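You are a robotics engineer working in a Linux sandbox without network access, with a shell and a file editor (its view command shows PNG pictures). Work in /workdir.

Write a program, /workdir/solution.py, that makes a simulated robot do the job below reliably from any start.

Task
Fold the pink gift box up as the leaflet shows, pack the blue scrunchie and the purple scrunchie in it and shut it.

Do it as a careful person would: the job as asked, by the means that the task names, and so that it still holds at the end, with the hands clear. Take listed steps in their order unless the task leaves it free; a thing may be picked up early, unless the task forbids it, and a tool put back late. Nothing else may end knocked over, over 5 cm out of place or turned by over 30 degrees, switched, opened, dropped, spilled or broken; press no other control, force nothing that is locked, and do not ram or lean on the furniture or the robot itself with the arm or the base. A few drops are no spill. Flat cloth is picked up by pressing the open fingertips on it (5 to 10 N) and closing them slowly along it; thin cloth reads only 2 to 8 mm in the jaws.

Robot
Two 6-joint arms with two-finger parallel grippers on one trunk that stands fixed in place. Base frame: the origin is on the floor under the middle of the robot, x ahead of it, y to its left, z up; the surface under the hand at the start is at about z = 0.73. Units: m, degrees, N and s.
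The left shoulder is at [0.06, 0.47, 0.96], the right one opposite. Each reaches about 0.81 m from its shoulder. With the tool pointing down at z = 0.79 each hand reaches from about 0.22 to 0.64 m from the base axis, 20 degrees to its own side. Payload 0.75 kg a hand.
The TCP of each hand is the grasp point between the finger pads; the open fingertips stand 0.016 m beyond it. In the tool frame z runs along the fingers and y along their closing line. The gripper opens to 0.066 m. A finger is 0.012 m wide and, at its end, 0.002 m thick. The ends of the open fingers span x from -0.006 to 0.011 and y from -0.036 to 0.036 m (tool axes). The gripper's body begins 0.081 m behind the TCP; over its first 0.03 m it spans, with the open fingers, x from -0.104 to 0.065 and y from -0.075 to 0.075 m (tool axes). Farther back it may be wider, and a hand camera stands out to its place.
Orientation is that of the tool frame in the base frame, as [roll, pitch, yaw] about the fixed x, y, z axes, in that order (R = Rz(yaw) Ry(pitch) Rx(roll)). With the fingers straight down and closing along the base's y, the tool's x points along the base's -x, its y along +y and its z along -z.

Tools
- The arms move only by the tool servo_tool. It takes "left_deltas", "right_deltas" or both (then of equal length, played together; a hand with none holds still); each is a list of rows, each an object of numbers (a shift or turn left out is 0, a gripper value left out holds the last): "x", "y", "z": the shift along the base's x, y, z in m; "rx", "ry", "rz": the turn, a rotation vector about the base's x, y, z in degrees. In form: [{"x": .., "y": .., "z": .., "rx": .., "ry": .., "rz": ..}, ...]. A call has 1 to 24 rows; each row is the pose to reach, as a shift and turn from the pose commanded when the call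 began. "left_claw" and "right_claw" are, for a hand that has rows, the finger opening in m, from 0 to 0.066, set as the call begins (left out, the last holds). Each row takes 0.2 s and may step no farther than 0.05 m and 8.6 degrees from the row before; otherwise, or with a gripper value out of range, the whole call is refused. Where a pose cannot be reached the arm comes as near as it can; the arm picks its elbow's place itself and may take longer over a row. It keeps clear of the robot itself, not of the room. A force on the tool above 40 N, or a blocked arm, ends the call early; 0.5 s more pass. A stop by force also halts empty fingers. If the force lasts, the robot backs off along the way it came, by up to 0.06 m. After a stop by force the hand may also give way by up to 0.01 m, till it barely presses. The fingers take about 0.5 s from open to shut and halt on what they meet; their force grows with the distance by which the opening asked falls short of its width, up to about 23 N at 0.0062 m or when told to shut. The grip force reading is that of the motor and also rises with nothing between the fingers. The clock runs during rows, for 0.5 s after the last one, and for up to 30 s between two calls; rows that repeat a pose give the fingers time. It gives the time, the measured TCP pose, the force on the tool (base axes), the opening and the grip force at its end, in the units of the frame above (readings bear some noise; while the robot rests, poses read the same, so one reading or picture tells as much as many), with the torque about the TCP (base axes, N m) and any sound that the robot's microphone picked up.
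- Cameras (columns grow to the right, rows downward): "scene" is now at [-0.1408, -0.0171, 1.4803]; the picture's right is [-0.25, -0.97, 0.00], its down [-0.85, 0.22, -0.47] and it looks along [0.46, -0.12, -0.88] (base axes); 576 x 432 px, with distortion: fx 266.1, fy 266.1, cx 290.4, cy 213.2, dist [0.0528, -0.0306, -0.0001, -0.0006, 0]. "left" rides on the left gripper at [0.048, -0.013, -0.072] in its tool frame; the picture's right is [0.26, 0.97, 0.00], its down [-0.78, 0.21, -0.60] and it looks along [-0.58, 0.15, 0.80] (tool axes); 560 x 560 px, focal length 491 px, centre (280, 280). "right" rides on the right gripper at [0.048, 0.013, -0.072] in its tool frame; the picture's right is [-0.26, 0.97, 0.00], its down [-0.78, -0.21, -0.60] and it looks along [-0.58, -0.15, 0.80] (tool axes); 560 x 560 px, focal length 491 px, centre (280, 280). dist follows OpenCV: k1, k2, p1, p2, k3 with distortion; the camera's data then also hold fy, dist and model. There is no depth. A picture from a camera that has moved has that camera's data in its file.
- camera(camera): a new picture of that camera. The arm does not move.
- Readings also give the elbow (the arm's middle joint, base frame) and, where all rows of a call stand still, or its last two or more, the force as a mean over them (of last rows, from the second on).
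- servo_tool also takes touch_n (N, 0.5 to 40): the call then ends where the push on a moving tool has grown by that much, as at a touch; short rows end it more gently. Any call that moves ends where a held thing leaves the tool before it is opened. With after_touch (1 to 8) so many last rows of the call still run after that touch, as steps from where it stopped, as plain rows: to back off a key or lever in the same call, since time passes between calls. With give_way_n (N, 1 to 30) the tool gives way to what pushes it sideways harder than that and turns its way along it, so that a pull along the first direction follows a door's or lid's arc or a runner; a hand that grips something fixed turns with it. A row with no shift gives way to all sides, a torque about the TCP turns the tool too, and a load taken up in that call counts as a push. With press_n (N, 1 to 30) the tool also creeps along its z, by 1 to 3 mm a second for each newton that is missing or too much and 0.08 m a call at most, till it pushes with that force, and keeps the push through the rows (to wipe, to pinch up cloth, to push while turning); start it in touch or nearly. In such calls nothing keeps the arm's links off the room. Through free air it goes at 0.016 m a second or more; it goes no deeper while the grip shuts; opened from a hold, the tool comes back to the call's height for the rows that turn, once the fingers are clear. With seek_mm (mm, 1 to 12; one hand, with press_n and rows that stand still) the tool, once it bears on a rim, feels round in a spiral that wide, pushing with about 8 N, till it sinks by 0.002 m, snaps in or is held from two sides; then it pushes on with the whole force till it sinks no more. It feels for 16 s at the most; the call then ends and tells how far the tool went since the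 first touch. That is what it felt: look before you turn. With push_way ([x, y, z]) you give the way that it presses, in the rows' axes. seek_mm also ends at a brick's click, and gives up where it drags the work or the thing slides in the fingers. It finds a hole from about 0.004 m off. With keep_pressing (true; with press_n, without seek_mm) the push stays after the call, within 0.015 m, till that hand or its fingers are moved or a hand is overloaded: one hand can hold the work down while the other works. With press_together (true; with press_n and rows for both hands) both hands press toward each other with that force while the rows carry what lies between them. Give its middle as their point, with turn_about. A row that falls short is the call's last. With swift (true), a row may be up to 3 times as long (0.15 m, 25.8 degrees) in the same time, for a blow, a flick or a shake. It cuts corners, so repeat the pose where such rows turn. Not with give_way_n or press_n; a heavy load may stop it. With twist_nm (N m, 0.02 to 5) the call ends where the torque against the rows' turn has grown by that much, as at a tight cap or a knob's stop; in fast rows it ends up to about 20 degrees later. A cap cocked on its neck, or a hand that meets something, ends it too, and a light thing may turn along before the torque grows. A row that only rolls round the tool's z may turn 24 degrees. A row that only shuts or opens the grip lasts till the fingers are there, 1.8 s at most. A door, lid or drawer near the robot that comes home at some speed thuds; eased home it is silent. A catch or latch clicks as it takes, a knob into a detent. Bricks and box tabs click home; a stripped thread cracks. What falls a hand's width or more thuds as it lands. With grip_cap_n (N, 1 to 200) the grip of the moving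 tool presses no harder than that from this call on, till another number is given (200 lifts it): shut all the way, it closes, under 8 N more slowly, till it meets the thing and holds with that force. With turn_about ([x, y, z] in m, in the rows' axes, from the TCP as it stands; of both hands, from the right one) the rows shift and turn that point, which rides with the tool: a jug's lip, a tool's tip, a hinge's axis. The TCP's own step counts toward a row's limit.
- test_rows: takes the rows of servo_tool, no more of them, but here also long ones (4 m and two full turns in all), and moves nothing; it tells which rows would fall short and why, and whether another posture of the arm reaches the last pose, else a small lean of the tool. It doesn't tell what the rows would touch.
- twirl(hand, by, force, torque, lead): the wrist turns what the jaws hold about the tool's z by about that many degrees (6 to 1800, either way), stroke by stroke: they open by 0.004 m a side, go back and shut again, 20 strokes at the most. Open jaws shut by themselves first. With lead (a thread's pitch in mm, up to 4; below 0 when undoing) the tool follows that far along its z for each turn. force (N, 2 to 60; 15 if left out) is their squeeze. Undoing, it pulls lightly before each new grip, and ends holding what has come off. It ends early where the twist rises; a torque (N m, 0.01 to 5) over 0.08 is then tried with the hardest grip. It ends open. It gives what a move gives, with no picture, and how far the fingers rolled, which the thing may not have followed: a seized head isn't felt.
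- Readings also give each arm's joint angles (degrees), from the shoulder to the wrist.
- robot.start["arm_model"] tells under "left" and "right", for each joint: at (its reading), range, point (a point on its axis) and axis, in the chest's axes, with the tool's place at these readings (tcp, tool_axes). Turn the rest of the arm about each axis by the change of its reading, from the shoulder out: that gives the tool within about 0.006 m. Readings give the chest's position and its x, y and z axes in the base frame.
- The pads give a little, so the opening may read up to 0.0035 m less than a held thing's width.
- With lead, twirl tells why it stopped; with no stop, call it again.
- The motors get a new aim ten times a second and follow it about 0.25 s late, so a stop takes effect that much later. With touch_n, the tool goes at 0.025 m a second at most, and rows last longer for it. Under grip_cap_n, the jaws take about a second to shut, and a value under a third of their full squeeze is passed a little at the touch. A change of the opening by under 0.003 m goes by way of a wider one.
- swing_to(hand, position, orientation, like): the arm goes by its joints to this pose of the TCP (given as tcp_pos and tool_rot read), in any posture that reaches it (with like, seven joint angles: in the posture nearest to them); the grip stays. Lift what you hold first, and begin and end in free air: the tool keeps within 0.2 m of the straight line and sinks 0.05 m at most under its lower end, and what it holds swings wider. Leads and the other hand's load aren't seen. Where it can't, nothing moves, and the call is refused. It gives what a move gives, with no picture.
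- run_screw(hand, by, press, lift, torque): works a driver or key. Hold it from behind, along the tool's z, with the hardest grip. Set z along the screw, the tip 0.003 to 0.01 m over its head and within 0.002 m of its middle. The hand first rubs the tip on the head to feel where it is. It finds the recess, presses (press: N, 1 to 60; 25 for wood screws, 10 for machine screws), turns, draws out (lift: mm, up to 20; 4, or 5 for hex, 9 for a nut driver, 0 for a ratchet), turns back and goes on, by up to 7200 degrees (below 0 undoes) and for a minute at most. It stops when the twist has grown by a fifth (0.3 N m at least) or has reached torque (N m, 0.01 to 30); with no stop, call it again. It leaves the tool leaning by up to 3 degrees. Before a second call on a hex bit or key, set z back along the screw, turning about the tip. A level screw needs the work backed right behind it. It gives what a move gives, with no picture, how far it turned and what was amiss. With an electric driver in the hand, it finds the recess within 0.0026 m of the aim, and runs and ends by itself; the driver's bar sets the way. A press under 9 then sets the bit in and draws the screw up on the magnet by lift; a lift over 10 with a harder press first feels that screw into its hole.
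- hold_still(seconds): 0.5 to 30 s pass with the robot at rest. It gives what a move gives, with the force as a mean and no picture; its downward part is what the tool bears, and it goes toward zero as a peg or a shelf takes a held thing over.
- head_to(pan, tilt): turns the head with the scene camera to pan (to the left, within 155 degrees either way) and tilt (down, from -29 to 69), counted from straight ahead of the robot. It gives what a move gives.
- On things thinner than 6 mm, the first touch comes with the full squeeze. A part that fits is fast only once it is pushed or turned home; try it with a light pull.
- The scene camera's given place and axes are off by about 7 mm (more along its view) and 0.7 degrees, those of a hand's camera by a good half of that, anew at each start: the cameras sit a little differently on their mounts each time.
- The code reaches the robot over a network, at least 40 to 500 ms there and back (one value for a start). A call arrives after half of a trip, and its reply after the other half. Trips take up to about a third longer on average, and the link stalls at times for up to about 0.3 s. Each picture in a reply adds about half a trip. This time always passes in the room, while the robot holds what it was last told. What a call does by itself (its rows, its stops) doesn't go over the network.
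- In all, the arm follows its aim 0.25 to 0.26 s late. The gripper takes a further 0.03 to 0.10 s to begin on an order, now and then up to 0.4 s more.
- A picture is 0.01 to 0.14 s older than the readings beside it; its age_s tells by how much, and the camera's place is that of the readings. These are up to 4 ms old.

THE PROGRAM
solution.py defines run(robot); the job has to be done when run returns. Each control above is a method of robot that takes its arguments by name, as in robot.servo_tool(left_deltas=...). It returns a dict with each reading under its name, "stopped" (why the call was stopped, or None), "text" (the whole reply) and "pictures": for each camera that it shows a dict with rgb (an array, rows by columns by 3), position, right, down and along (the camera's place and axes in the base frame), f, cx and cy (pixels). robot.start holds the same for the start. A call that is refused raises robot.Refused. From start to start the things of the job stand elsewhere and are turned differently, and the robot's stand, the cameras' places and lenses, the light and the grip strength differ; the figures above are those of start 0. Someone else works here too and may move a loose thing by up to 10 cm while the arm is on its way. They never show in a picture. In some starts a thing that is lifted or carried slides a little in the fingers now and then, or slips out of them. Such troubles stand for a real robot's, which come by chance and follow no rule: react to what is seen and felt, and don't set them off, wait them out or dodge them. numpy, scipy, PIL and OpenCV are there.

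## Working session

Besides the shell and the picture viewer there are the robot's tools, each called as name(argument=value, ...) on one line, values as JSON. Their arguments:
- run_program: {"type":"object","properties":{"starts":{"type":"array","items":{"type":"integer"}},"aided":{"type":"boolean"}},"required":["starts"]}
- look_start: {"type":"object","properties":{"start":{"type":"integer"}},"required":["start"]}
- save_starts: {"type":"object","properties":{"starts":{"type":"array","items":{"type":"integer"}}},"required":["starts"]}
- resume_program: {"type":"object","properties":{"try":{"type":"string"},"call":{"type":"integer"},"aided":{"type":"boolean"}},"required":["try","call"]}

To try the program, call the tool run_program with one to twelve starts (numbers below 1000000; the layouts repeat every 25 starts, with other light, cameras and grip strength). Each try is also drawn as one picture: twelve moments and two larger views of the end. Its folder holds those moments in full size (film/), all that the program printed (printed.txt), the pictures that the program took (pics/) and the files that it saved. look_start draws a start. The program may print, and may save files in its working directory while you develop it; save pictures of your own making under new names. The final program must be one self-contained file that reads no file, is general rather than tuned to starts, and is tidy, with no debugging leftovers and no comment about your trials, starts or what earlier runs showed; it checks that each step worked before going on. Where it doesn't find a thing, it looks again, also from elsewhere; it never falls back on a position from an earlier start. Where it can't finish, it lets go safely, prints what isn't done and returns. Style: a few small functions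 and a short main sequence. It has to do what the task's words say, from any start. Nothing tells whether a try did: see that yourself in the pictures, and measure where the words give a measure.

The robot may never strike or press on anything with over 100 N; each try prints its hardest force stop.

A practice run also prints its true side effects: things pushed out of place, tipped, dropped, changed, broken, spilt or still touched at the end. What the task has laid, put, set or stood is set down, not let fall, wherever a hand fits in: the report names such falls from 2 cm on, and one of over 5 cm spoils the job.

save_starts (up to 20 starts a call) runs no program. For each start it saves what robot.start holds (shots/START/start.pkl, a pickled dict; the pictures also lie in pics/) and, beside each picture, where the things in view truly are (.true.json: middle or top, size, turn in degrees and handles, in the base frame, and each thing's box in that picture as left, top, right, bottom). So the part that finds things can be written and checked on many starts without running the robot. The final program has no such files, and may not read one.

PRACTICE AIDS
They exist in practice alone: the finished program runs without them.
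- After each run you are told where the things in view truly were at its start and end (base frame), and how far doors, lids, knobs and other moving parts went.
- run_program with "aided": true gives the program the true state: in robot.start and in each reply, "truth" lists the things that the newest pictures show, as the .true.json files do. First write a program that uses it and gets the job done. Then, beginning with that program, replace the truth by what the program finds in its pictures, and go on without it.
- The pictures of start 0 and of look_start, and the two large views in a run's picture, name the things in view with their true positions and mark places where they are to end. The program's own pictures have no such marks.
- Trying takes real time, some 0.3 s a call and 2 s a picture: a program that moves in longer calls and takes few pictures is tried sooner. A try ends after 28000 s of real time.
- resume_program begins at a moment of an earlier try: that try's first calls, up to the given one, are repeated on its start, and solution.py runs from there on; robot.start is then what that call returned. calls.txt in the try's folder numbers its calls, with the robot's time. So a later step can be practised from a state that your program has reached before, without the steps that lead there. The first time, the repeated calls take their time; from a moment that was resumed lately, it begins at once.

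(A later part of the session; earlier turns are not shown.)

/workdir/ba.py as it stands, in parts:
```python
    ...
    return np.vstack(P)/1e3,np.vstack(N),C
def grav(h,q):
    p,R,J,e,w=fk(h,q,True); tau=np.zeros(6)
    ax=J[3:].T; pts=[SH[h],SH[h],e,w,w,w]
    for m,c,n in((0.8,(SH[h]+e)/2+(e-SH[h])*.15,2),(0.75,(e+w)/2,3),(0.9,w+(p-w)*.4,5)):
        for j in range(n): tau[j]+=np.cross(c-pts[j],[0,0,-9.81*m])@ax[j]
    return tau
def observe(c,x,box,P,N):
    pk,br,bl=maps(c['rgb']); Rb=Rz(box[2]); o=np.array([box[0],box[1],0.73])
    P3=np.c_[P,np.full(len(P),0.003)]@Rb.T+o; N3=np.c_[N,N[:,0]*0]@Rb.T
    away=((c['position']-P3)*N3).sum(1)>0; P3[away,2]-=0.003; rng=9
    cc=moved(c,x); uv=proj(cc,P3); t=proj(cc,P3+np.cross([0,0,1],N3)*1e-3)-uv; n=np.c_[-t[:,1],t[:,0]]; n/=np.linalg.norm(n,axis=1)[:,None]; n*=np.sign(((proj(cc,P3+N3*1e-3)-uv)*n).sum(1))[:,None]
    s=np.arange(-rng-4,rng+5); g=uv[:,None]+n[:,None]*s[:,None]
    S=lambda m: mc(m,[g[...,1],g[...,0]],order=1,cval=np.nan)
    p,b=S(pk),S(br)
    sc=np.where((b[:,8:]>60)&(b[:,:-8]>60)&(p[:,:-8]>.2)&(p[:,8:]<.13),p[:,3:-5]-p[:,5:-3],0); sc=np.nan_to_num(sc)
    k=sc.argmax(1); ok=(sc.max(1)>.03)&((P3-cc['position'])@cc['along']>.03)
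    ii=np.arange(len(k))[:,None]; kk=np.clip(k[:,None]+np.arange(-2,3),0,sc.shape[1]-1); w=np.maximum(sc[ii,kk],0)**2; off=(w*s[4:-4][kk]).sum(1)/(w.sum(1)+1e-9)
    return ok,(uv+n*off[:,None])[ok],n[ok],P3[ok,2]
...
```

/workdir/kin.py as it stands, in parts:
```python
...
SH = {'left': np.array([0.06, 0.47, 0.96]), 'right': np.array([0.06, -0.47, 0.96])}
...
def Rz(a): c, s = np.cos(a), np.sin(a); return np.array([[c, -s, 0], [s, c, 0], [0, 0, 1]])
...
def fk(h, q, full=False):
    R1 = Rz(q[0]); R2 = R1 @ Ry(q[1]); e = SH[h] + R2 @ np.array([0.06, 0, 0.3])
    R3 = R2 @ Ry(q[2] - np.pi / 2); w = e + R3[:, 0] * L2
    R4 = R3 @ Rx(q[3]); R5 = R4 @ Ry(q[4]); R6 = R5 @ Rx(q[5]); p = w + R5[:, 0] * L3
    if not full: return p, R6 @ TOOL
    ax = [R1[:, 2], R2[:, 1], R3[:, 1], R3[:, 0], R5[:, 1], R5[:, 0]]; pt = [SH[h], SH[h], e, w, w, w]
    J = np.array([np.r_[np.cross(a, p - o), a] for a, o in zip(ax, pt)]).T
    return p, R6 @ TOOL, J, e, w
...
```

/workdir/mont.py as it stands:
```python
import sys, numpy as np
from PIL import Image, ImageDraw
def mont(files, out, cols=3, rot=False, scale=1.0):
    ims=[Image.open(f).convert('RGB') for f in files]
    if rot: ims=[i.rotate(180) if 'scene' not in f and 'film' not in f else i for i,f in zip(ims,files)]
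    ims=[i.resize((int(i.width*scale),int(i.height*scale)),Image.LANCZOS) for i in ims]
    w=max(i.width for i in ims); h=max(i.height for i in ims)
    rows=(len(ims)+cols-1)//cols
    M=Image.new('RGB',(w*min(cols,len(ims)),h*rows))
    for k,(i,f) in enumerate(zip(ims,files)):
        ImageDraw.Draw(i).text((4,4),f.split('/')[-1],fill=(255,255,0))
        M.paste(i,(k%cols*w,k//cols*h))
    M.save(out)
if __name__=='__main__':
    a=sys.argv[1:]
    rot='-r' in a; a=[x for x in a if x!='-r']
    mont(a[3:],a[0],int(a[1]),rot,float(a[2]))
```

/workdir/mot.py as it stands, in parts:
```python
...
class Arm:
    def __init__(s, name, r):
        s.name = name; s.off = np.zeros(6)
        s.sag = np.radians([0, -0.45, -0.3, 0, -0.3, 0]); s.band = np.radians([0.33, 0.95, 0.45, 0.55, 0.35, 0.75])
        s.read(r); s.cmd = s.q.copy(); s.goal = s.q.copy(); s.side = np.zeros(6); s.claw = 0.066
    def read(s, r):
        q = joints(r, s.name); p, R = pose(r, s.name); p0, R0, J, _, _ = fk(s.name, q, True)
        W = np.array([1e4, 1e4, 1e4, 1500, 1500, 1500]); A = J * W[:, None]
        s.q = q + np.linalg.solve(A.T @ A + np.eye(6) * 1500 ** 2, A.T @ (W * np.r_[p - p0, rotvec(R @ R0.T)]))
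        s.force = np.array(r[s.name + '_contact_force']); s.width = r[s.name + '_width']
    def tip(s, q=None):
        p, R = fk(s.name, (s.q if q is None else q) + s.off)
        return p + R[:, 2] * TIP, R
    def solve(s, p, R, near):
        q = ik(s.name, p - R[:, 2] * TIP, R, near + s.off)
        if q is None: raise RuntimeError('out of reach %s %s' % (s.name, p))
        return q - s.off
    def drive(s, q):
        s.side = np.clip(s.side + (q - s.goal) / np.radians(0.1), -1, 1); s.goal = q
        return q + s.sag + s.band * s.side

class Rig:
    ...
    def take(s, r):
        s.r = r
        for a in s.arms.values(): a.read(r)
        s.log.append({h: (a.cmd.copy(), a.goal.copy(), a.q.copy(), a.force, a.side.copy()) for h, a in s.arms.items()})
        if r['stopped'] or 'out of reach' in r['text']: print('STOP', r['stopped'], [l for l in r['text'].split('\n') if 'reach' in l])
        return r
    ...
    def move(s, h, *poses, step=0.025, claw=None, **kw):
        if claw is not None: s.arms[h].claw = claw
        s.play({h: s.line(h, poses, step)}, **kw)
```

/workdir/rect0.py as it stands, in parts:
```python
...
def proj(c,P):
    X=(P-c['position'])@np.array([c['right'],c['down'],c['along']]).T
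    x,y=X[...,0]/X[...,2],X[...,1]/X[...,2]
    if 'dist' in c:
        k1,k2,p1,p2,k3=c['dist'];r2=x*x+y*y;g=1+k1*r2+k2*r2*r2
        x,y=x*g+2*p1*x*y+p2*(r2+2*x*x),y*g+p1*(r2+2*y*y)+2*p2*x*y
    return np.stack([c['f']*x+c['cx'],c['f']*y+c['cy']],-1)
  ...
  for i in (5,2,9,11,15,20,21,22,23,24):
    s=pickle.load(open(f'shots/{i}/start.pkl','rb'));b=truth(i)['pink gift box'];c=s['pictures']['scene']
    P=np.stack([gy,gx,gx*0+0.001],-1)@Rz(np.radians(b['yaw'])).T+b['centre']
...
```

run_program(starts=[0,5,12])

```text
start 0: the program ran to its end; ended at 170 s after 108 calls; force stops 0; side effects: none; picture: runs/005_start0/film.png
truly, at the start (base frame, m): pink gift box middle [0.405, -0.042, 0.731], turned 16.0 degrees; blue scrunchie middle [0.563, 0.213, 0.739], turned -127.0 degrees; pink gift box inside top [0.404, -0.041, 0.733], turned 16.0 degrees; purple scrunchie middle [0.506, -0.358, 0.739], turned -65.0 degrees; pink gift box lid middle [0.357, 0.123, 0.731], turned to -0.0 degrees (shut 90.0, open 0.0); pink gift box lid flap middle [0.336, 0.199, 0.731], turned to 0.0 degrees (shut 90.0, open 0.0); pink gift box left lid wing middle [0.26, 0.098, 0.731], turned to 0.0 degrees (shut 90.0, open 0.0); pink gift box back wall middle [0.38, 0.043, 0.731], turned to -0.0 degrees (shut 90.0, open 0.0); pink gift box inner wall middle [0.445, -0.181, 0.731], turned to -0.0 degrees (shut 90.0, open 0.0); pink gift box right lid wing middle [0.453, 0.154, 0.731], turned to 0.0 degrees (shut 90.0, open 0.0); pink gift box wall top middle [0.437, -0.154, 0.731], turned to -0.0 degrees (shut 90.0, open 0.0); pink gift box left back ear middle [0.274, 0.012, 0.731], turned to 0.0 degrees (shut 90.0, open 0.0); pink gift box left front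 ear middle [0.323, -0.159, 0.731], turned to -0.0 degrees (shut 90.0, open 0.0); pink gift box front wall middle [0.429, -0.128, 0.731], turned to -0.0 degrees (shut 90.0, open 0.0); pink gift box right back ear middle [0.487, 0.073, 0.731], turned to 0.0 degrees (shut 90.0, open 0.0); pink gift box left side middle [0.298, -0.073, 0.731], turned to -0.0 degrees (shut 90.0, open 0.0)
truly, at the end (base frame, m): pink gift box middle [0.405, -0.042, 0.731], turned 16.0 degrees; blue scrunchie middle [0.563, 0.213, 0.739], turned -127.0 degrees; pink gift box inside top [0.404, -0.041, 0.733], turned 16.0 degrees; purple scrunchie middle [0.506, -0.358, 0.739], turned -65.0 degrees; pink gift box inner wall middle [0.445, -0.181, 0.731], turned to -0.0 degrees (shut 90.0, open 0.0); pink gift box wall top middle [0.437, -0.154, 0.731], turned to -0.0 degrees (shut 90.0, open 0.0); pink gift box front wall middle [0.429, -0.128, 0.731], turned to -0.0 degrees (shut 90.0, open 0.0); pink gift box left front ear middle [0.323, -0.159, 0.731], turned to -0.0 degrees (shut 90.0, open 0.0); pink gift box lid flap middle [0.336, 0.199, 0.731], turned to 0.0 degrees (shut 90.0, open 0.0); pink gift box lid middle [0.357, 0.123, 0.731], turned to -0.0 degrees (shut 90.0, open 0.0); pink gift box right front ear middle [0.536, -0.098, 0.731], turned to -0.0 degrees (shut 90.0, open 0.0); pink gift box left lid wing middle [0.26, 0.098, 0.731], turned to 0.0 degrees (shut 90.0, open 0.0); pink gift box left side middle [0.298, -0.073, 0.731], turned to -0.0 degrees (shut 90.0, open 0.0); pink gift box right lid wing middle [0.453, 0.154, 0.731], turned to 0.0 degrees (shut 90.0, open 0.0); pink gift box right side middle [0.512, -0.012, 0.731], turned to -0.0 degrees (shut 90.0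, open 0.0); pink gift box back wall middle [0.38, 0.043, 0.731], turned to -0.0 degrees (shut 90.0, open 0.0)
truly, parts that move: pink gift box lid turns from 90 (shut) to 0 (open) degrees: -0 at the start, -0 to -0 on the way, -0 at the end; pink gift box lid flap turns from 90 (shut) to 0 (open) degrees: 0 at the start, 0 to 0 on the way, 0 at the end; pink gift box left lid wing turns from 90 (shut) to 0 (open) degrees: 0 at the start, 0 to 0 on the way, 0 at the end; pink gift box back wall turns from 90 (shut) to 0 (open) degrees: -0 at the start, -0 to -0 on the way, -0 at the end; pink gift box inner wall turns from 90 (shut) to 0 (open) degrees: -0 at the start, -0 to -0 on the way, -0 at the end; pink gift box right lid wing turns from 90 (shut) to 0 (open) degrees: 0 at the start, 0 to 0 on the way, 0 at the end; pink gift box wall top turns from 90 (shut) to 0 (open) degrees: -0 at the start, -0 to -0 on the way, -0 at the end; pink gift box left back ear turns from 90 (shut) to 0 (open) degrees: 0 at the start, 0 to 0 on the way, 0 at the end
t: 1.9
left_tcp_pos: [0.3808, 0.1979, 0.7924]
left_tool_rot: [-178.8, 10.7, 155.2]
left_contact_force: [2.0, -2.9, 3.7]
left_moment: [0.06, 0.16, 0.02]
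left_width: 0.066
left_grip_force: 0.0
left_joint angles: [41.2, 24.6, 0.0, 112.4, -3.4, 32.5, 18.9]
left_elbow: [0.1949, 0.3518, 1.208]
right_tcp_pos: [0.4064, -0.2605, 1.0199]
right_tool_rot: [-179.6, -0.5, -179.9]
right_contact_force: [4.4, 2.5, 2.4]
right_moment: [-0.14, 0.24, -0.01]
right_width: 0.066
right_grip_force: 0.2
right_joint angles: [31.2, 9.6, 0.0, 85.4, 0.0, 85.7, 31.1]
right_elbow: [0.153, -0.4141, 1.246]
chest position: [-0.0, -0.0, 0.96]
chest axes: [[1.0, 0.0, 0.0], [0.0, 1.0, 0.0], [0.0, 0.0, 1.0]]
head pan, tilt: [-14.4, 61.8]
t: 3.9
left_tcp_pos: [0.3804, 0.1987, 0.7915]
left_tool_rot: [-178.8, 10.7, 155.2]
left_contact_force: [-0.3, -0.6, 3.1]
left_moment: [0.07, 0.1, 0.07]
left_width: 0.066
left_grip_force: 0.0
left_joint angles: [41.1, 24.7, 0.0, 112.5, -3.4, 32.4, 18.9]
left_elbow: [0.1949, 0.3518, 1.208]
right_tcp_pos: [0.4377, -0.1388, 0.8222]
right_tool_rot: [178.3, 25.7, -151.7]
right_contact_force: [2.1, 2.0, 3.6]
right_moment: [-0.18, 0.19, -0.07]
right_width: 0.066
right_grip_force: 0.0
right_joint angles: [43.1, 27.3, 0.0, 103.7, -11.5, 24.0, 23.8]
right_elbow: [0.199, -0.34, 1.199]
chest position: [-0.0, -0.0, 0.96]
chest axes: [[1.0, 0.0, 0.0], [0.0, 1.0, 0.0], [0.0, 0.0, 1.0]]
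head pan, tilt: [-14.4, 61.8]

start 5: the program ran to its end; ended at 168 s after 108 calls; force stops 0; side effects: none; picture: runs/005_start5/film.png
truly, at the start (base frame, m): pink gift box middle [0.462, -0.011, 0.731], turned 9.0 degrees; blue scrunchie middle [0.499, 0.383, 0.739], turned -45.0 degrees; pink gift box inside top [0.462, -0.009, 0.733], turned 9.0 degrees; purple scrunchie middle [0.554, -0.27, 0.739], turned -59.0 degrees; pink gift box left lid wing middle [0.337, 0.148, 0.731], turned to 0.0 degrees (shut 90.0, open 0.0); pink gift box lid flap middle [0.425, 0.238, 0.731], turned to 0.0 degrees (shut 90.0, open 0.0); pink gift box lid middle [0.437, 0.16, 0.731], turned to -0.0 degrees (shut 90.0, open 0.0); pink gift box left back ear middle [0.339, 0.06, 0.731], turned to 0.0 degrees (shut 90.0, open 0.0); pink gift box back wall middle [0.449, 0.077, 0.731], turned to -0.0 degrees (shut 90.0, open 0.0); pink gift box left front ear middle [0.366, -0.116, 0.731], turned to -0.0 degrees (shut 90.0, open 0.0); pink gift box right lid wing middle [0.535, 0.178, 0.731], turned to 0.0 degrees (shut 90.0, open 0.0); pink gift box left side middle [0.352, -0.027, 0.731], turned to -0.0 degrees (shut 90.0, open 0.0); pink gift box front wall middle [0.476, -0.098, 0.731], turned to -0.0 degrees (shut 90.0, open 0.0); pink gift box right back ear middle [0.559, 0.093, 0.731], turned to 0.0 degrees (shut 90.0, open 0.0); pink gift box wall top middle [0.48, -0.126, 0.731], turned to -0.0 degrees (shut 90.0, open 0.0); pink gift box inner wall middle [0.484, -0.153, 0.731], turned to -0.0 degrees (shut 90.0, open 0.0)
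truly, at the end (base frame, m): pink gift box middle [0.462, -0.011, 0.731], turned 9.0 degrees; blue scrunchie middle [0.499, 0.383, 0.739], turned -45.0 degrees; pink gift box inside top [0.462, -0.009, 0.733], turned 9.0 degrees; pink gift box inner wall middle [0.484, -0.153, 0.731], turned to -0.0 degrees (shut 90.0, open 0.0); pink gift box wall top middle [0.48, -0.126, 0.731], turned to -0.0 degrees (shut 90.0, open 0.0); pink gift box left front ear middle [0.366, -0.116, 0.731], turned to -0.0 degrees (shut 90.0, open 0.0); pink gift box front wall middle [0.476, -0.098, 0.731], turned to -0.0 degrees (shut 90.0, open 0.0); pink gift box left lid wing middle [0.337, 0.148, 0.731], turned to 0.0 degrees (shut 90.0, open 0.0); pink gift box left back ear middle [0.339, 0.06, 0.731], turned to 0.0 degrees (shut 90.0, open 0.0); pink gift box lid flap middle [0.425, 0.238, 0.731], turned to 0.0 degrees (shut 90.0, open 0.0); pink gift box left side middle [0.352, -0.027, 0.731], turned to -0.0 degrees (shut 90.0, open 0.0); pink gift box lid middle [0.437, 0.16, 0.731], turned to -0.0 degrees (shut 90.0, open 0.0); pink gift box right front ear middle [0.586, -0.083, 0.731], turned to -0.0 degrees (shut 90.0, open 0.0); pink gift box back wall middle [0.449, 0.077, 0.731], turned to -0.0 degrees (shut 90.0, open 0.0); pink gift box right side middle [0.572, 0.006, 0.731], turned to -0.0 degrees (shut 90.0, open 0.0); pink gift box right lid wing middle [0.535, 0.178, 0.731], turned to 0.0 degrees (shut 90.0, open 0.0)
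truly, parts that move: pink gift box left lid wing turns from 90 (shut) to 0 (open) degrees: 0 at the start, 0 to 0 on the way, 0 at the end; pink gift box lid flap turns from 90 (shut) to 0 (open) degrees: 0 at the start, 0 to 0 on the way, 0 at the end; pink gift box lid turns from 90 (shut) to 0 (open) degrees: -0 at the start, -0 to -0 on the way, -0 at the end; pink gift box left back ear turns from 90 (shut) to 0 (open) degrees: 0 at the start, 0 to 0 on the way, 0 at the end; pink gift box back wall turns from 90 (shut) to 0 (open) degrees: -0 at the start, -0 to -0 on the way, -0 at the end; pink gift box left front ear turns from 90 (shut) to 0 (open) degrees: -0 at the start, -0 to -0 on the way, -0 at the end; pink gift box right lid wing turns from 90 (shut) to 0 (open) degrees: 0 at the start, 0 to 0 on the way, 0 at the end; pink gift box left side turns from 90 (shut) to 0 (open) degrees: -0 at the start, -0 to -0 on the way, -0 at the end
t: 1.9
left_tcp_pos: [0.3811, 0.1985, 0.7935]
left_tool_rot: [-178.9, 10.7, 155.1]
left_contact_force: [1.4, -1.9, 4.8]
left_moment: [0.12, 0.19, 0.05]
left_width: 0.066
left_grip_force: 0.0
left_joint angles: [41.1, 24.5, 0.0, 112.3, -3.6, 32.8, 18.9]
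left_elbow: [0.1941, 0.3531, 1.2081]
right_tcp_pos: [0.3358, -0.1139, 1.0475]
right_tool_rot: [-179.3, -0.4, -179.9]
right_contact_force: [2.2, 2.1, 1.4]
right_moment: [-0.07, 0.19, 0.0]
right_width: 0.066
right_grip_force: 0.1
right_joint angles: [52.3, 19.0, 0.0, 66.6, -0.1, 95.2, 52.2]
right_elbow: [0.1539, -0.3481, 1.224]
chest position: [0.0, -0.0002, 0.9598]
chest axes: [[1.0, 0.0, 0.0], [0.0, 1.0, 0.0], [0.0, 0.0, 1.0]]
head pan, tilt: [-1.1, 61.6]
t: 4.0
left_tcp_pos: [0.3809, 0.199, 0.7925]
left_tool_rot: [-179.0, 10.6, 155.0]
left_contact_force: [2.1, -0.9, 4.2]
left_moment: [0.15, 0.22, 0.06]
left_width: 0.066
left_grip_force: 0.0
left_joint angles: [41.1, 24.6, 0.0, 112.4, -3.6, 32.7, 18.9]
left_elbow: [0.195, 0.3519, 1.2081]
right_tcp_pos: [0.4409, -0.141, 0.8227]
right_tool_rot: [178.4, 25.8, -151.9]
right_contact_force: [1.8, 2.7, 3.7]
right_moment: [-0.14, 0.2, -0.11]
right_width: 0.066
right_grip_force: 0.0
right_joint angles: [42.7, 27.4, 0.0, 103.6, -11.6, 24.1, 23.8]
right_elbow: [0.2, -0.341, 1.199]
chest position: [0.0, -0.0002, 0.9598]
chest axes: [[1.0, 0.0, 0.0], [0.0, 1.0, 0.0], [0.0, 0.0, 1.0]]
head pan, tilt: [-1.1, 61.6]

start 12: the program ran to its end; ended at 177 s after 108 calls; force stops 0; side effects: none; picture: runs/005_start12/film.png
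truly, at the start (base frame, m): pink gift box middle [0.372, 0.119, 0.731], turned 168.0 degrees; blue scrunchie middle [0.441, 0.359, 0.739], turned -101.0 degrees; pink gift box inside top [0.372, 0.117, 0.733], turned 168.0 degrees; purple scrunchie middle [0.368, -0.211, 0.739], turned 59.0 degrees; pink gift box inner wall middle [0.401, 0.26, 0.731], turned to -0.0 degrees (shut 90.0, open 0.0); pink gift box wall top middle [0.396, 0.233, 0.731], turned to -0.0 degrees (shut 90.0, open 0.0); pink gift box front wall middle [0.39, 0.206, 0.731], turned to -0.0 degrees (shut 90.0, open 0.0); pink gift box right front ear middle [0.282, 0.229, 0.731], turned to -0.0 degrees (shut 90.0, open 0.0); pink gift box left front ear middle [0.499, 0.184, 0.731], turned to -0.0 degrees (shut 90.0, open 0.0); pink gift box right lid wing middle [0.239, -0.033, 0.731], turned to 0.0 degrees (shut 90.0, open 0.0); pink gift box lid middle [0.337, -0.05, 0.731], turned to -0.0 degrees (shut 90.0, open 0.0); pink gift box lid flap middle [0.322, -0.127, 0.731], turned to 0.0 degrees (shut 90.0, open 0.0); pink gift box right side middle [0.263, 0.141, 0.731], turned to -0.0 degrees (shut 90.0, open 0.0); pink gift box left side middle [0.481, 0.096, 0.731], turned to -0.0 degrees (shut 90.0, open 0.0); pink gift box back wall middle [0.354, 0.032, 0.731], turned to -0.0 degrees (shut 90.0, open 0.0); pink gift box right back ear middle [0.246, 0.055, 0.731], turned to 0.0 degrees (shut 90.0, open 0.0)
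truly, at the end (base frame, m): pink gift box middle [0.372, 0.119, 0.731], turned 168.0 degrees; blue scrunchie middle [0.441, 0.359, 0.739], turned -101.0 degrees; pink gift box inside top [0.372, 0.117, 0.733], turned 168.0 degrees; purple scrunchie middle [0.368, -0.211, 0.739], turned 59.0 degrees; pink gift box right front ear middle [0.282, 0.229, 0.731], turned to -0.0 degrees (shut 90.0, open 0.0); pink gift box lid flap middle [0.322, -0.127, 0.731], turned to 0.0 degrees (shut 90.0, open 0.0); pink gift box right side middle [0.263, 0.141, 0.731], turned to -0.0 degrees (shut 90.0, open 0.0); pink gift box left lid wing middle [0.435, -0.073, 0.731], turned to 0.0 degrees (shut 90.0, open 0.0); pink gift box front wall middle [0.39, 0.206, 0.731], turned to -0.0 degrees (shut 90.0, open 0.0); pink gift box wall top middle [0.396, 0.233, 0.731], turned to -0.0 degrees (shut 90.0, open 0.0); pink gift box inner wall middle [0.401, 0.26, 0.731], turned to -0.0 degrees (shut 90.0, open 0.0); pink gift box lid middle [0.337, -0.05, 0.731], turned to -0.0 degrees (shut 90.0, open 0.0); pink gift box right back ear middle [0.246, 0.055, 0.731], turned to 0.0 degrees (shut 90.0, open 0.0); pink gift box back wall middle [0.354, 0.032, 0.731], turned to -0.0 degrees (shut 90.0, open 0.0); pink gift box left back ear middle [0.463, 0.01, 0.731], turned to 0.0 degrees (shut 90.0, open 0.0); pink gift box left front ear middle [0.499, 0.184, 0.731], turned to -0.0 degrees (shut 90.0, open 0.0)
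truly, parts that move: pink gift box inner wall turns from 90 (shut) to 0 (open) degrees: -0 at the start, -0 to -0 on the way, -0 at the end; pink gift box wall top turns from 90 (shut) to 0 (open) degrees: -0 at the start, -0 to -0 on the way, -0 at the end; pink gift box front wall turns from 90 (shut) to 0 (open) degrees: -0 at the start, -0 to -0 on the way, -0 at the end; pink gift box right front ear turns from 90 (shut) to 0 (open) degrees: -0 at the start, -0 to -0 on the way, -0 at the end; pink gift box left front ear turns from 90 (shut) to 0 (open) degrees: -0 at the start, -0 to -0 on the way, -0 at the end; pink gift box right lid wing turns from 90 (shut) to 0 (open) degrees: 0 at the start, 0 to 0 on the way, 0 at the end; pink gift box lid turns from 90 (shut) to 0 (open) degrees: -0 at the start, -0 to -0 on the way, -0 at the end; pink gift box lid flap turns from 90 (shut) to 0 (open) degrees: 0 at the start, 0 to 0 on the way, 0 at the end
t: 1.8
left_tcp_pos: [0.3795, 0.197, 0.7927]
left_tool_rot: [-178.7, 10.4, 154.4]
left_contact_force: [2.0, -0.6, 4.3]
left_moment: [0.15, 0.16, 0.01]
left_width: 0.066
left_grip_force: 0.0
left_joint angles: [41.2, 24.6, 0.0, 112.2, -2.8, 32.9, 17.7]
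left_elbow: [0.1949, 0.3519, 1.208]
right_tcp_pos: [0.2816, -0.0693, 1.0286]
right_tool_rot: [-179.5, -0.1, -179.9]
right_contact_force: [2.4, 3.4, 3.6]
right_moment: [-0.16, 0.1, -0.01]
right_width: 0.066
right_grip_force: 0.1
right_joint angles: [61.1, 20.2, 0.0, 68.3, -0.1, 91.9, 61.0]
right_elbow: [0.1371, -0.33, 1.221]
chest position: [0.0001, -0.0, 0.9598]
chest axes: [[1.0, 0.0, 0.0], [0.0, 1.0, 0.0], [0.0, 0.0, 1.0]]
head pan, tilt: [15.9, 49.3]
t: 4.0
left_tcp_pos: [0.3788, 0.197, 0.7919]
left_tool_rot: [-178.8, 10.4, 154.3]
left_contact_force: [1.7, -0.7, 3.7]
left_moment: [0.09, 0.12, 0.02]
left_width: 0.066
left_grip_force: 0.1
left_joint angles: [41.4, 24.7, 0.0, 112.4, -3.0, 32.8, 17.9]
left_elbow: [0.1949, 0.3519, 1.208]
right_tcp_pos: [0.4401, -0.1409, 0.8222]
right_tool_rot: [178.6, 25.8, -151.7]
right_contact_force: [1.5, 0.4, 4.5]
right_moment: [-0.11, 0.17, -0.09]
right_width: 0.066
right_grip_force: 0.1
right_joint angles: [42.8, 27.4, 0.0, 103.7, -12.1, 24.1, 24.2]
right_elbow: [0.2, -0.3399, 1.1991]
chest position: [0.0001, -0.0, 0.9598]
chest axes: [[1.0, 0.0, 0.0], [0.0, 1.0, 0.0], [0.0, 0.0, 1.0]]
head pan, tilt: [15.9, 49.3]
```

```bash
cd /workdir; cat > an2.py <<'EOF'
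from ba import *
for st in (0,5,12):
  log=pickle.load(open(f'runs/005_start{st}/log.pkl','rb'))
  for h in SH:
    C,Gl,Q,F,S=[np.array([l[h][k] for l in log[2:]]) for k in range(5)]
    E=np.array([fk(h,q)[0]-fk(h,g)[0] for q,g in zip(Q,Gl)])*1e3
    big=np.r_[True,np.abs(np.diff(Gl,axis=0)).max(1)>.1]
    print(st,h,'err mean',E.mean(0),'sd',E.std(0),'sd after big',E[big].std(0))
    T=np.array([grav(h,q) for q in Q]); o=[]
    for j in range(6):
        ok=np.abs(S[:,j])>.99; A=np.c_[np.ones(len(T)),T[:,j]-T[:,j].mean(),S[:,j],S[:,j]*(T[:,j]-T[:,j].mean()),S[:,j]*big][ok]; y=np.degrees(C-Q)[ok,j]
        x=np.linalg.lstsq(A,y,rcond=None)[0]; 
        if st==0: print('  ',j,x,np.std(A@x-y).round(3),T[:,j].mean().round(2),T[:,j].std().round(2))
        o.append(x[[0,2]])
    if st: print('   ',np.array(o).T.round(2).tolist())
    still=np.where(np.abs(np.diff(C,axis=0)).max(1)<1e-9)[0]
    if st==0: print('creep',np.degrees(Q[still+1]-Q[still]).round(2).tolist())
EOF
python3 an2.py
```

```text
0 left err mean [-0.38  0.68 -6.2 ] sd [1.4  1.79 2.33] sd after big [1.56 2.2  2.11]
   0 [ 0.02 -0.    0.16  0.   -0.08] 0.097 0.0 0.0
   1 [-1.3  -0.16  1.05  0.07 -0.06] 0.133 7.08 1.01
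   2 [-0.22 -0.06  0.53  0.1  -0.07] 0.248 3.07 0.29
   3 [-0.02 -2.18  0.03  0.14 -0.01] 0.225 0.02 0.05
   4 [-0.08  0.36  0.23  0.19 -0.01] 0.233 0.1 0.07
   5 [0.02 0.   0.18 0.   0.01] 0.325 0.0 0.0
creep [[-0.07, 0.04, -0.16, -0.0, 0.1, -0.08], [-0.04, -0.14, 0.23, 0.06, -0.07, -0.04], [0.01, 0.01, 0.02, 0.0, -0.01, 0.0], [0.06, 0.16, -0.16, -0.0, -0.13, -0.02], [0.04, -0.12, -0.22, -0.04, 0.07, -0.02], [0.04, 0.06, 0.23, -0.13, -0.19, 0.08]]
0 right err mean [-0.53 -0.84 -5.85] sd [1.18 1.31 1.92] sd after big [1.3  1.49 1.73]
   0 [ 0.01  0.    0.13  0.   -0.  ] 0.114 0.0 0.0
   1 [-1.21 -0.14  1.02  0.11 -0.02] 0.145 6.7 0.91
   2 [-0.28 -0.17  0.47  0.13 -0.04] 0.186 3.02 0.28
   3 [ 0.15 -2.82  0.05  0.41  0.04] 0.294 -0.03 0.05
   4 [-0.1  -0.15  0.24  0.33 -0.01] 0.203 0.14 0.1
   5 [-0.05  0.    0.13  0.    0.18] 0.358 0.0 0.0
creep [[-0.05, -0.25, 0.31, 0.02, -0.39, 0.01], [-0.03, -0.09, 0.12, -0.02, 0.09, -0.01], [-0.05, -0.04, -0.14, 0.09, -0.01, -0.0], [0.04, -0.1, -0.21, 0.03, 0.1, 0.01], [0.1, -0.11, 0.1, -0.13, 0.07, 0.1]]
5 left err mean [-0.42  0.89 -6.43] sd [1.24 1.55 2.22] sd after big [1.24 1.64 1.66]
    [[0.0, -1.34, -0.21, -0.07, -0.16, 0.01], [0.18, 1.15, 0.51, 0.04, 0.28, 0.16]]
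5 right err mean [-0.62 -1.   -6.15] sd [1.2  1.35 2.29] sd after big [1.28 1.41 1.83]
    [[0.01, -1.24, -0.26, 0.1, -0.16, -0.03], [0.17, 1.13, 0.5, 0.14, 0.2, 0.19]]
12 left err mean [-0.35  0.82 -6.45] sd [1.17 1.39 2.29] sd after big [1.11 1.56 1.81]
    [[-0.01, -1.34, -0.22, 0.0, -0.1, -0.05], [0.19, 1.1, 0.4, 0.07, 0.13, 0.23]]
12 right err mean [-0.57 -0.77 -5.93] sd [1.19 1.34 2.01] sd after big [1.3  1.64 1.68]
    [[-0.01, -1.24, -0.24, 0.14, -0.14, -0.04], [0.15, 1.03, 0.35, 0.14, 0.13, 0.17]]
```

```bash
cd /workdir; python3 - <<'EOF'
s=open('mot.py').read()
s=s.replace("s.sag = np.radians([0, -0.45, -0.3, 0, -0.3, 0]); s.band = np.radians([0.33, 0.95, 0.45, 0.55, 0.35, 0.75])","pass")
s=s.replace("        return q + s.sag + s.band * s.side","""        g = grav(s.name, q)
        sag = [0, -0.2 - 0.155 * g[1], -0.08 * g[2], -2.4 * g[3], -0.12, 0]
        band = [0.15, 0.43 + 0.09 * g[1], 0.42, 0.05, 0.18, 0.15]
        return q + np.radians(sag + band * s.side)""")
b=open('ba.py').read(); g=b[b.index('def grav'):b.index('def observe')]
s=s.replace("print('STOP'","log('STOP'")
open('mot.py','w').write(g+s)
EOF
cat > dev.py <<'EOF'
import pickle, cv2
np.set_printoptions(precision=1, suppress=True, linewidth=200)
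def log(*a):
    with open('log.txt', 'a') as f: print(*a, file=f)
SHORT = {'left side':'Ls','right side':'Rs','left front ear':'Lfe','right front ear':'Rfe','left back ear':'Lbe','right back ear':'Rbe','front wall':'F','wall top':'T','inner wall':'I','back wall':'B','lid':'lid','lid flap':'flap','left lid wing':'Lw','right lid wing':'Rw'}
def tr(r):
    T = {t['name'][14:]: t for t in r.get('truth', []) if t['name'].startswith('pink')}
    b = T.get('')
    return (('box %s %s t%s ' % (b['centre'], b['yaw'], b['tilt'])) if b else '') + ' '.join('%s=%.0f' % (SHORT[k], T[k]['now']) for k in SHORT if k in T and abs(T[k]['now']) > 0.6)
class Box:
    def __init__(s, x, y, yaw): s.o = np.array([x, y, 0.73]); s.yaw = yaw; s.R = Rz(np.radians(yaw))
    def w(s, X, Y, Z): return s.o + s.R @ np.array([X, Y, Z]) / 1e3
    def b(s, p): return s.R.T @ (p - s.o) * 1e3
    def aim(s, az, tilt, roll=0): return aim(az + s.yaw, tilt, roll)
def st(G, B, tag=''):
    log(len(G.log), tag, *['%s %s g%s F%s' % (h[0], B.b(a.tip()[0]), B.b(a.tip(a.goal)[0]), B.R.T @ a.force) for h, a in G.arms.items()], tr(G.r))
def setup0(robot):
    G = Rig(robot)
    G.arms['left'].off = np.radians([1.39, 0.35 - .04 * 6.5, -0.49 + .33, -3.15, 1.2, 0]); G.arms['right'].off = np.radians([0.65, -1.75 + .08 * 6.5, 1.22 + .066, 0, -2.73, 1.62])
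    return G, Box(0.405, -0.042, 16.1)
def swing(G, h, p, R):
    a = G.arms[h]; G.swing(h, a.solve(p, R, a.q))
EOF
cat > e.py <<'EOF'
def run(robot):
    G, B = setup0(robot)
    swing(G, 'left', B.w(10, 35, 50), B.aim(-75, 25, 0)); swing(G, 'right', B.w(-150, -20, 50), B.aim(0, 30, 90))
    robot.camera(camera='left'); robot.camera(camera='right')
    G.move('left', (B.w(10, 35, 15), None), claw=0); G.move('right', (B.w(-150, -20, 15), None), claw=0); st(G, B)
    robot.camera(camera='scene')
    for z in (10, 6, 3, 0, -3, -6, -9):
        G.move('left', (B.w(10, 35, z), None)); st(G, B, 'hold')
    for z in (10, 6, 3, 0, -2):
        G.move('right', (B.w(-150, -20, z), None)); st(G, B, 'down')
    robot.camera(camera='left'); robot.camera(camera='right')
    for X in (-144, -140, -136, -133, -130):
        G.move('right', (B.w(X, -20, -2), None)); st(G, B, 'push')
    robot.camera(camera='right')
    for th in (5, 10, 20, 30, 45, 60, 75, 90):
        t = np.radians(th); G.move('right', (B.w(-86.5 - 42 * np.cos(t), -20, 42 * np.sin(t)), None)); st(G, B, 'arc %d' % th)
        if th in (20, 60): robot.camera(camera='right')
    robot.camera(camera='scene')
    G.move('right', (B.w(-145, -20, 42), None)); st(G, B, 'back'); G.take(robot.hold_still(seconds=5)); st(G, B, 'wait')
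    robot.camera(camera='scene'); robot.camera(camera='right')
EOF
cat > b.sh <<'EOF'
cat kin.py mot.py dev.py e.py > solution.py
EOF
sh b.sh
```

```text
(no output)
```

run_program(starts=[0], aided=true)

```text
start 0: the program crashed; ended at 2 s after 2 calls; force stops 0; side effects: none; picture: runs/006_start0/film.png
truly, at the start (base frame, m): pink gift box middle [0.405, -0.042, 0.731], turned 16.0 degrees; blue scrunchie middle [0.563, 0.213, 0.739], turned -127.0 degrees; pink gift box inside top [0.404, -0.041, 0.733], turned 16.0 degrees; purple scrunchie middle [0.506, -0.358, 0.739], turned -65.0 degrees; pink gift box lid middle [0.357, 0.123, 0.731], turned to -0.0 degrees (shut 90.0, open 0.0); pink gift box lid flap middle [0.336, 0.199, 0.731], turned to 0.0 degrees (shut 90.0, open 0.0); pink gift box left lid wing middle [0.26, 0.098, 0.731], turned to 0.0 degrees (shut 90.0, open 0.0); pink gift box back wall middle [0.38, 0.043, 0.731], turned to -0.0 degrees (shut 90.0, open 0.0); pink gift box inner wall middle [0.445, -0.181, 0.731], turned to -0.0 degrees (shut 90.0, open 0.0); pink gift box right lid wing middle [0.453, 0.154, 0.731], turned to 0.0 degrees (shut 90.0, open 0.0); pink gift box wall top middle [0.437, -0.154, 0.731], turned to -0.0 degrees (shut 90.0, open 0.0); pink gift box left back ear middle [0.274, 0.012, 0.731], turned to 0.0 degrees (shut 90.0, open 0.0); pink gift box left front ear middle [0.323, -0.159, 0.731], turned to -0.0 degrees (shut 90.0, open 0.0); pink gift box front wall middle [0.429, -0.128, 0.731], turned to -0.0 degrees (shut 90.0, open 0.0); pink gift box right back ear middle [0.487, 0.073, 0.731], turned to 0.0 degrees (shut 90.0, open 0.0); pink gift box left side middle [0.298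, -0.073, 0.731], turned to -0.0 degrees (shut 90.0, open 0.0)
truly, at the end (base frame, m): pink gift box middle [0.405, -0.042, 0.731], turned 16.0 degrees; blue scrunchie middle [0.563, 0.213, 0.739], turned -127.0 degrees; pink gift box inside top [0.404, -0.041, 0.733], turned 16.0 degrees; purple scrunchie middle [0.506, -0.358, 0.739], turned -65.0 degrees; pink gift box back wall middle [0.38, 0.043, 0.731], turned to -0.0 degrees (shut 90.0, open 0.0); pink gift box right side middle [0.512, -0.012, 0.731], turned to -0.0 degrees (shut 90.0, open 0.0); pink gift box right back ear middle [0.487, 0.073, 0.731], turned to 0.0 degrees (shut 90.0, open 0.0); pink gift box left side middle [0.298, -0.073, 0.731], turned to -0.0 degrees (shut 90.0, open 0.0); pink gift box left back ear middle [0.274, 0.012, 0.731], turned to 0.0 degrees (shut 90.0, open 0.0); pink gift box lid middle [0.357, 0.123, 0.731], turned to -0.0 degrees (shut 90.0, open 0.0); pink gift box front wall middle [0.429, -0.128, 0.731], turned to -0.0 degrees (shut 90.0, open 0.0); pink gift box right lid wing middle [0.453, 0.154, 0.731], turned to 0.0 degrees (shut 90.0, open 0.0); pink gift box wall top middle [0.437, -0.154, 0.731], turned to -0.0 degrees (shut 90.0, open 0.0); pink gift box right front ear middle [0.536, -0.098, 0.731], turned to -0.0 degrees (shut 90.0, open 0.0); pink gift box left lid wing middle [0.26, 0.098, 0.731], turned to 0.0 degrees (shut 90.0, open 0.0); pink gift box left front ear middle [0.323, -0.159, 0.731], turned to -0.0 degrees (shut 90.0, open 0.0)
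truly, parts that move: pink gift box lid turns from 90 (shut) to 0 (open) degrees: -0 at the start, -0 to -0 on the way, -0 at the end; pink gift box lid flap turns from 90 (shut) to 0 (open) degrees: 0 at the start, 0 to 0 on the way, 0 at the end; pink gift box left lid wing turns from 90 (shut) to 0 (open) degrees: 0 at the start, 0 to 0 on the way, 0 at the end; pink gift box back wall turns from 90 (shut) to 0 (open) degrees: -0 at the start, -0 to -0 on the way, -0 at the end; pink gift box inner wall turns from 90 (shut) to 0 (open) degrees: -0 at the start, -0 to -0 on the way, -0 at the end; pink gift box right lid wing turns from 90 (shut) to 0 (open) degrees: 0 at the start, 0 to 0 on the way, 0 at the end; pink gift box wall top turns from 90 (shut) to 0 (open) degrees: -0 at the start, -0 to -0 on the way, -0 at the end; pink gift box left back ear turns from 90 (shut) to 0 (open) degrees: 0 at the start, 0 to 0 on the way, 0 at the end
Traceback (most recent call last):
  File "solution.py", line 138, in run
    swing(G, 'left', B.w(10, 35, 50), B.aim(-75, 25, 0)); swing(G, 'right', B.w(-150, -20, 50), B.aim(0, 30, 90))
                                                          ~~~~~^^^^^^^^^^^^^^^^^^^^^^^^^^^^^^^^^^^^^^^^^^^^^^^^^^
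  File "solution.py", line 135, in swing
    a = G.arms[h]; G.swing(h, a.solve(p, R, a.q))
                   ~~~~~~~^^^^^^^^^^^^^^^^^^^^^^^
  File "solution.py", line 85, in swing
    return s.take(s.robot.swing_to(hand=h, position=p.tolist(), orientation=Rot.from_matrix(R).as_euler('xyz', degrees=True).tolist(), like=like.tolist()))
                  ~~~~~~~~~~~~~~~~^^^^^^^^^^^^^^^^^^^^^^^^^^^^^^^^^^^^^^^^^^^^^^^^^^^^^^^^^^^^^^^^^^^^^^^^^^^^^^^^^^^^^^^^^^^^^^^^^^^^^^^^^^^^^^^^^^^^^^^^
Refused: it found no way there; nothing moved
```

```bash
cd /workdir; D=$(ls -d runs/* | tail -1); cat $D/log.txt; python3 mont.py tmp/a.png 4 0.75 -r $(ls $D/pics/*.png | tail -n +4)
```

```text
cat: runs/006_start0/log.txt: No such file or directory
Traceback (most recent call last):
  File "/workdir/mont.py", line 17, in <module>
    mont(a[3:],a[0],int(a[1]),rot,float(a[2]))
    ~~~~^^^^^^^^^^^^^^^^^^^^^^^^^^^^^^^^^^^^^^
  File "/workdir/mont.py", line 7, in mont
    w=max(i.width for i in ims); h=max(i.height for i in ims)
ValueError: max() iterable argument is empty
```

View /workdir/tmp/a.png

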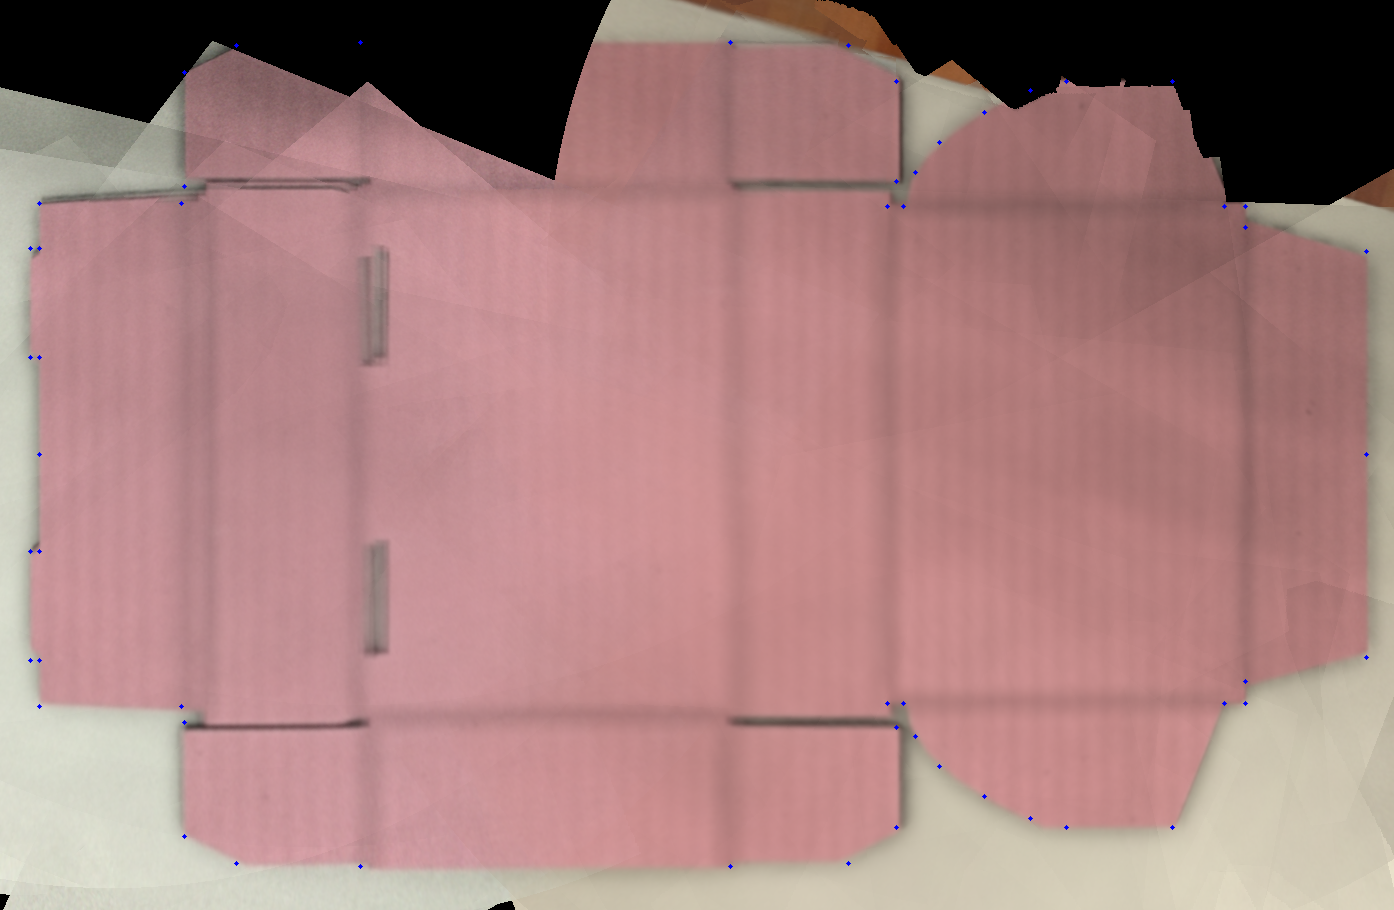

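```bash
cd /workdir; cat > an3.py <<'EOF'
from flat import *
from rect0 import truth
ims=[]
gx,gy=np.mgrid[0.85:0.05:-0.004,0.6:-0.6:-0.004]
for i in range(25):
    s=pickle.load(open(f'shots/{i}/start.pkl','rb'));c=s['pictures']['scene']
    uv=proj(c,np.stack([gx,gy,gx*0+.73],-1)).astype(np.float32); im=cv2.remap(c['rgb'],uv[...,0],uv[...,1],1)
    for x in np.arange(.1,.85,.1): im[int((.85-x)/.004+.5),::3]=(255,0,0)
    for y in np.arange(-.5,.6,.1): im[::3,int((.6-y)/.004+.5)]=(255,0,0) if abs(y)>.01 else (0,0,255)
    im[int(.45/.004),::3]=(0,0,255)
    cv2.putText(im,str(i),(5,20),0,.6,(255,255,0),2); ims.append(im)
cv2.imwrite('tmp/a.png',np.vstack([np.hstack(ims[k:k+5]) for k in range(0,25,5)])[...,::-1])
c=pickle.load(open(f'shots/20/start.pkl','rb'))['pictures']['scene']
for z in (.80,.833):
  print(z,[least_squares(lambda p:proj(c,np.r_[p,z])-uv,[.2,0]).x.round(3).tolist() for uv in ((75,193),(432,191),(18,362),(562,358),(290,340))])
EOF
python3 an3.py
```

```text
0.8 [[0.184, 0.629], [0.198, -0.415], [-0.249, 0.627], [-0.233, -0.63], [-0.2, 0.001]]
0.833 [[0.168, 0.598], [0.181, -0.394], [-0.244, 0.596], [-0.229, -0.599], [-0.197, 0.001]]
```

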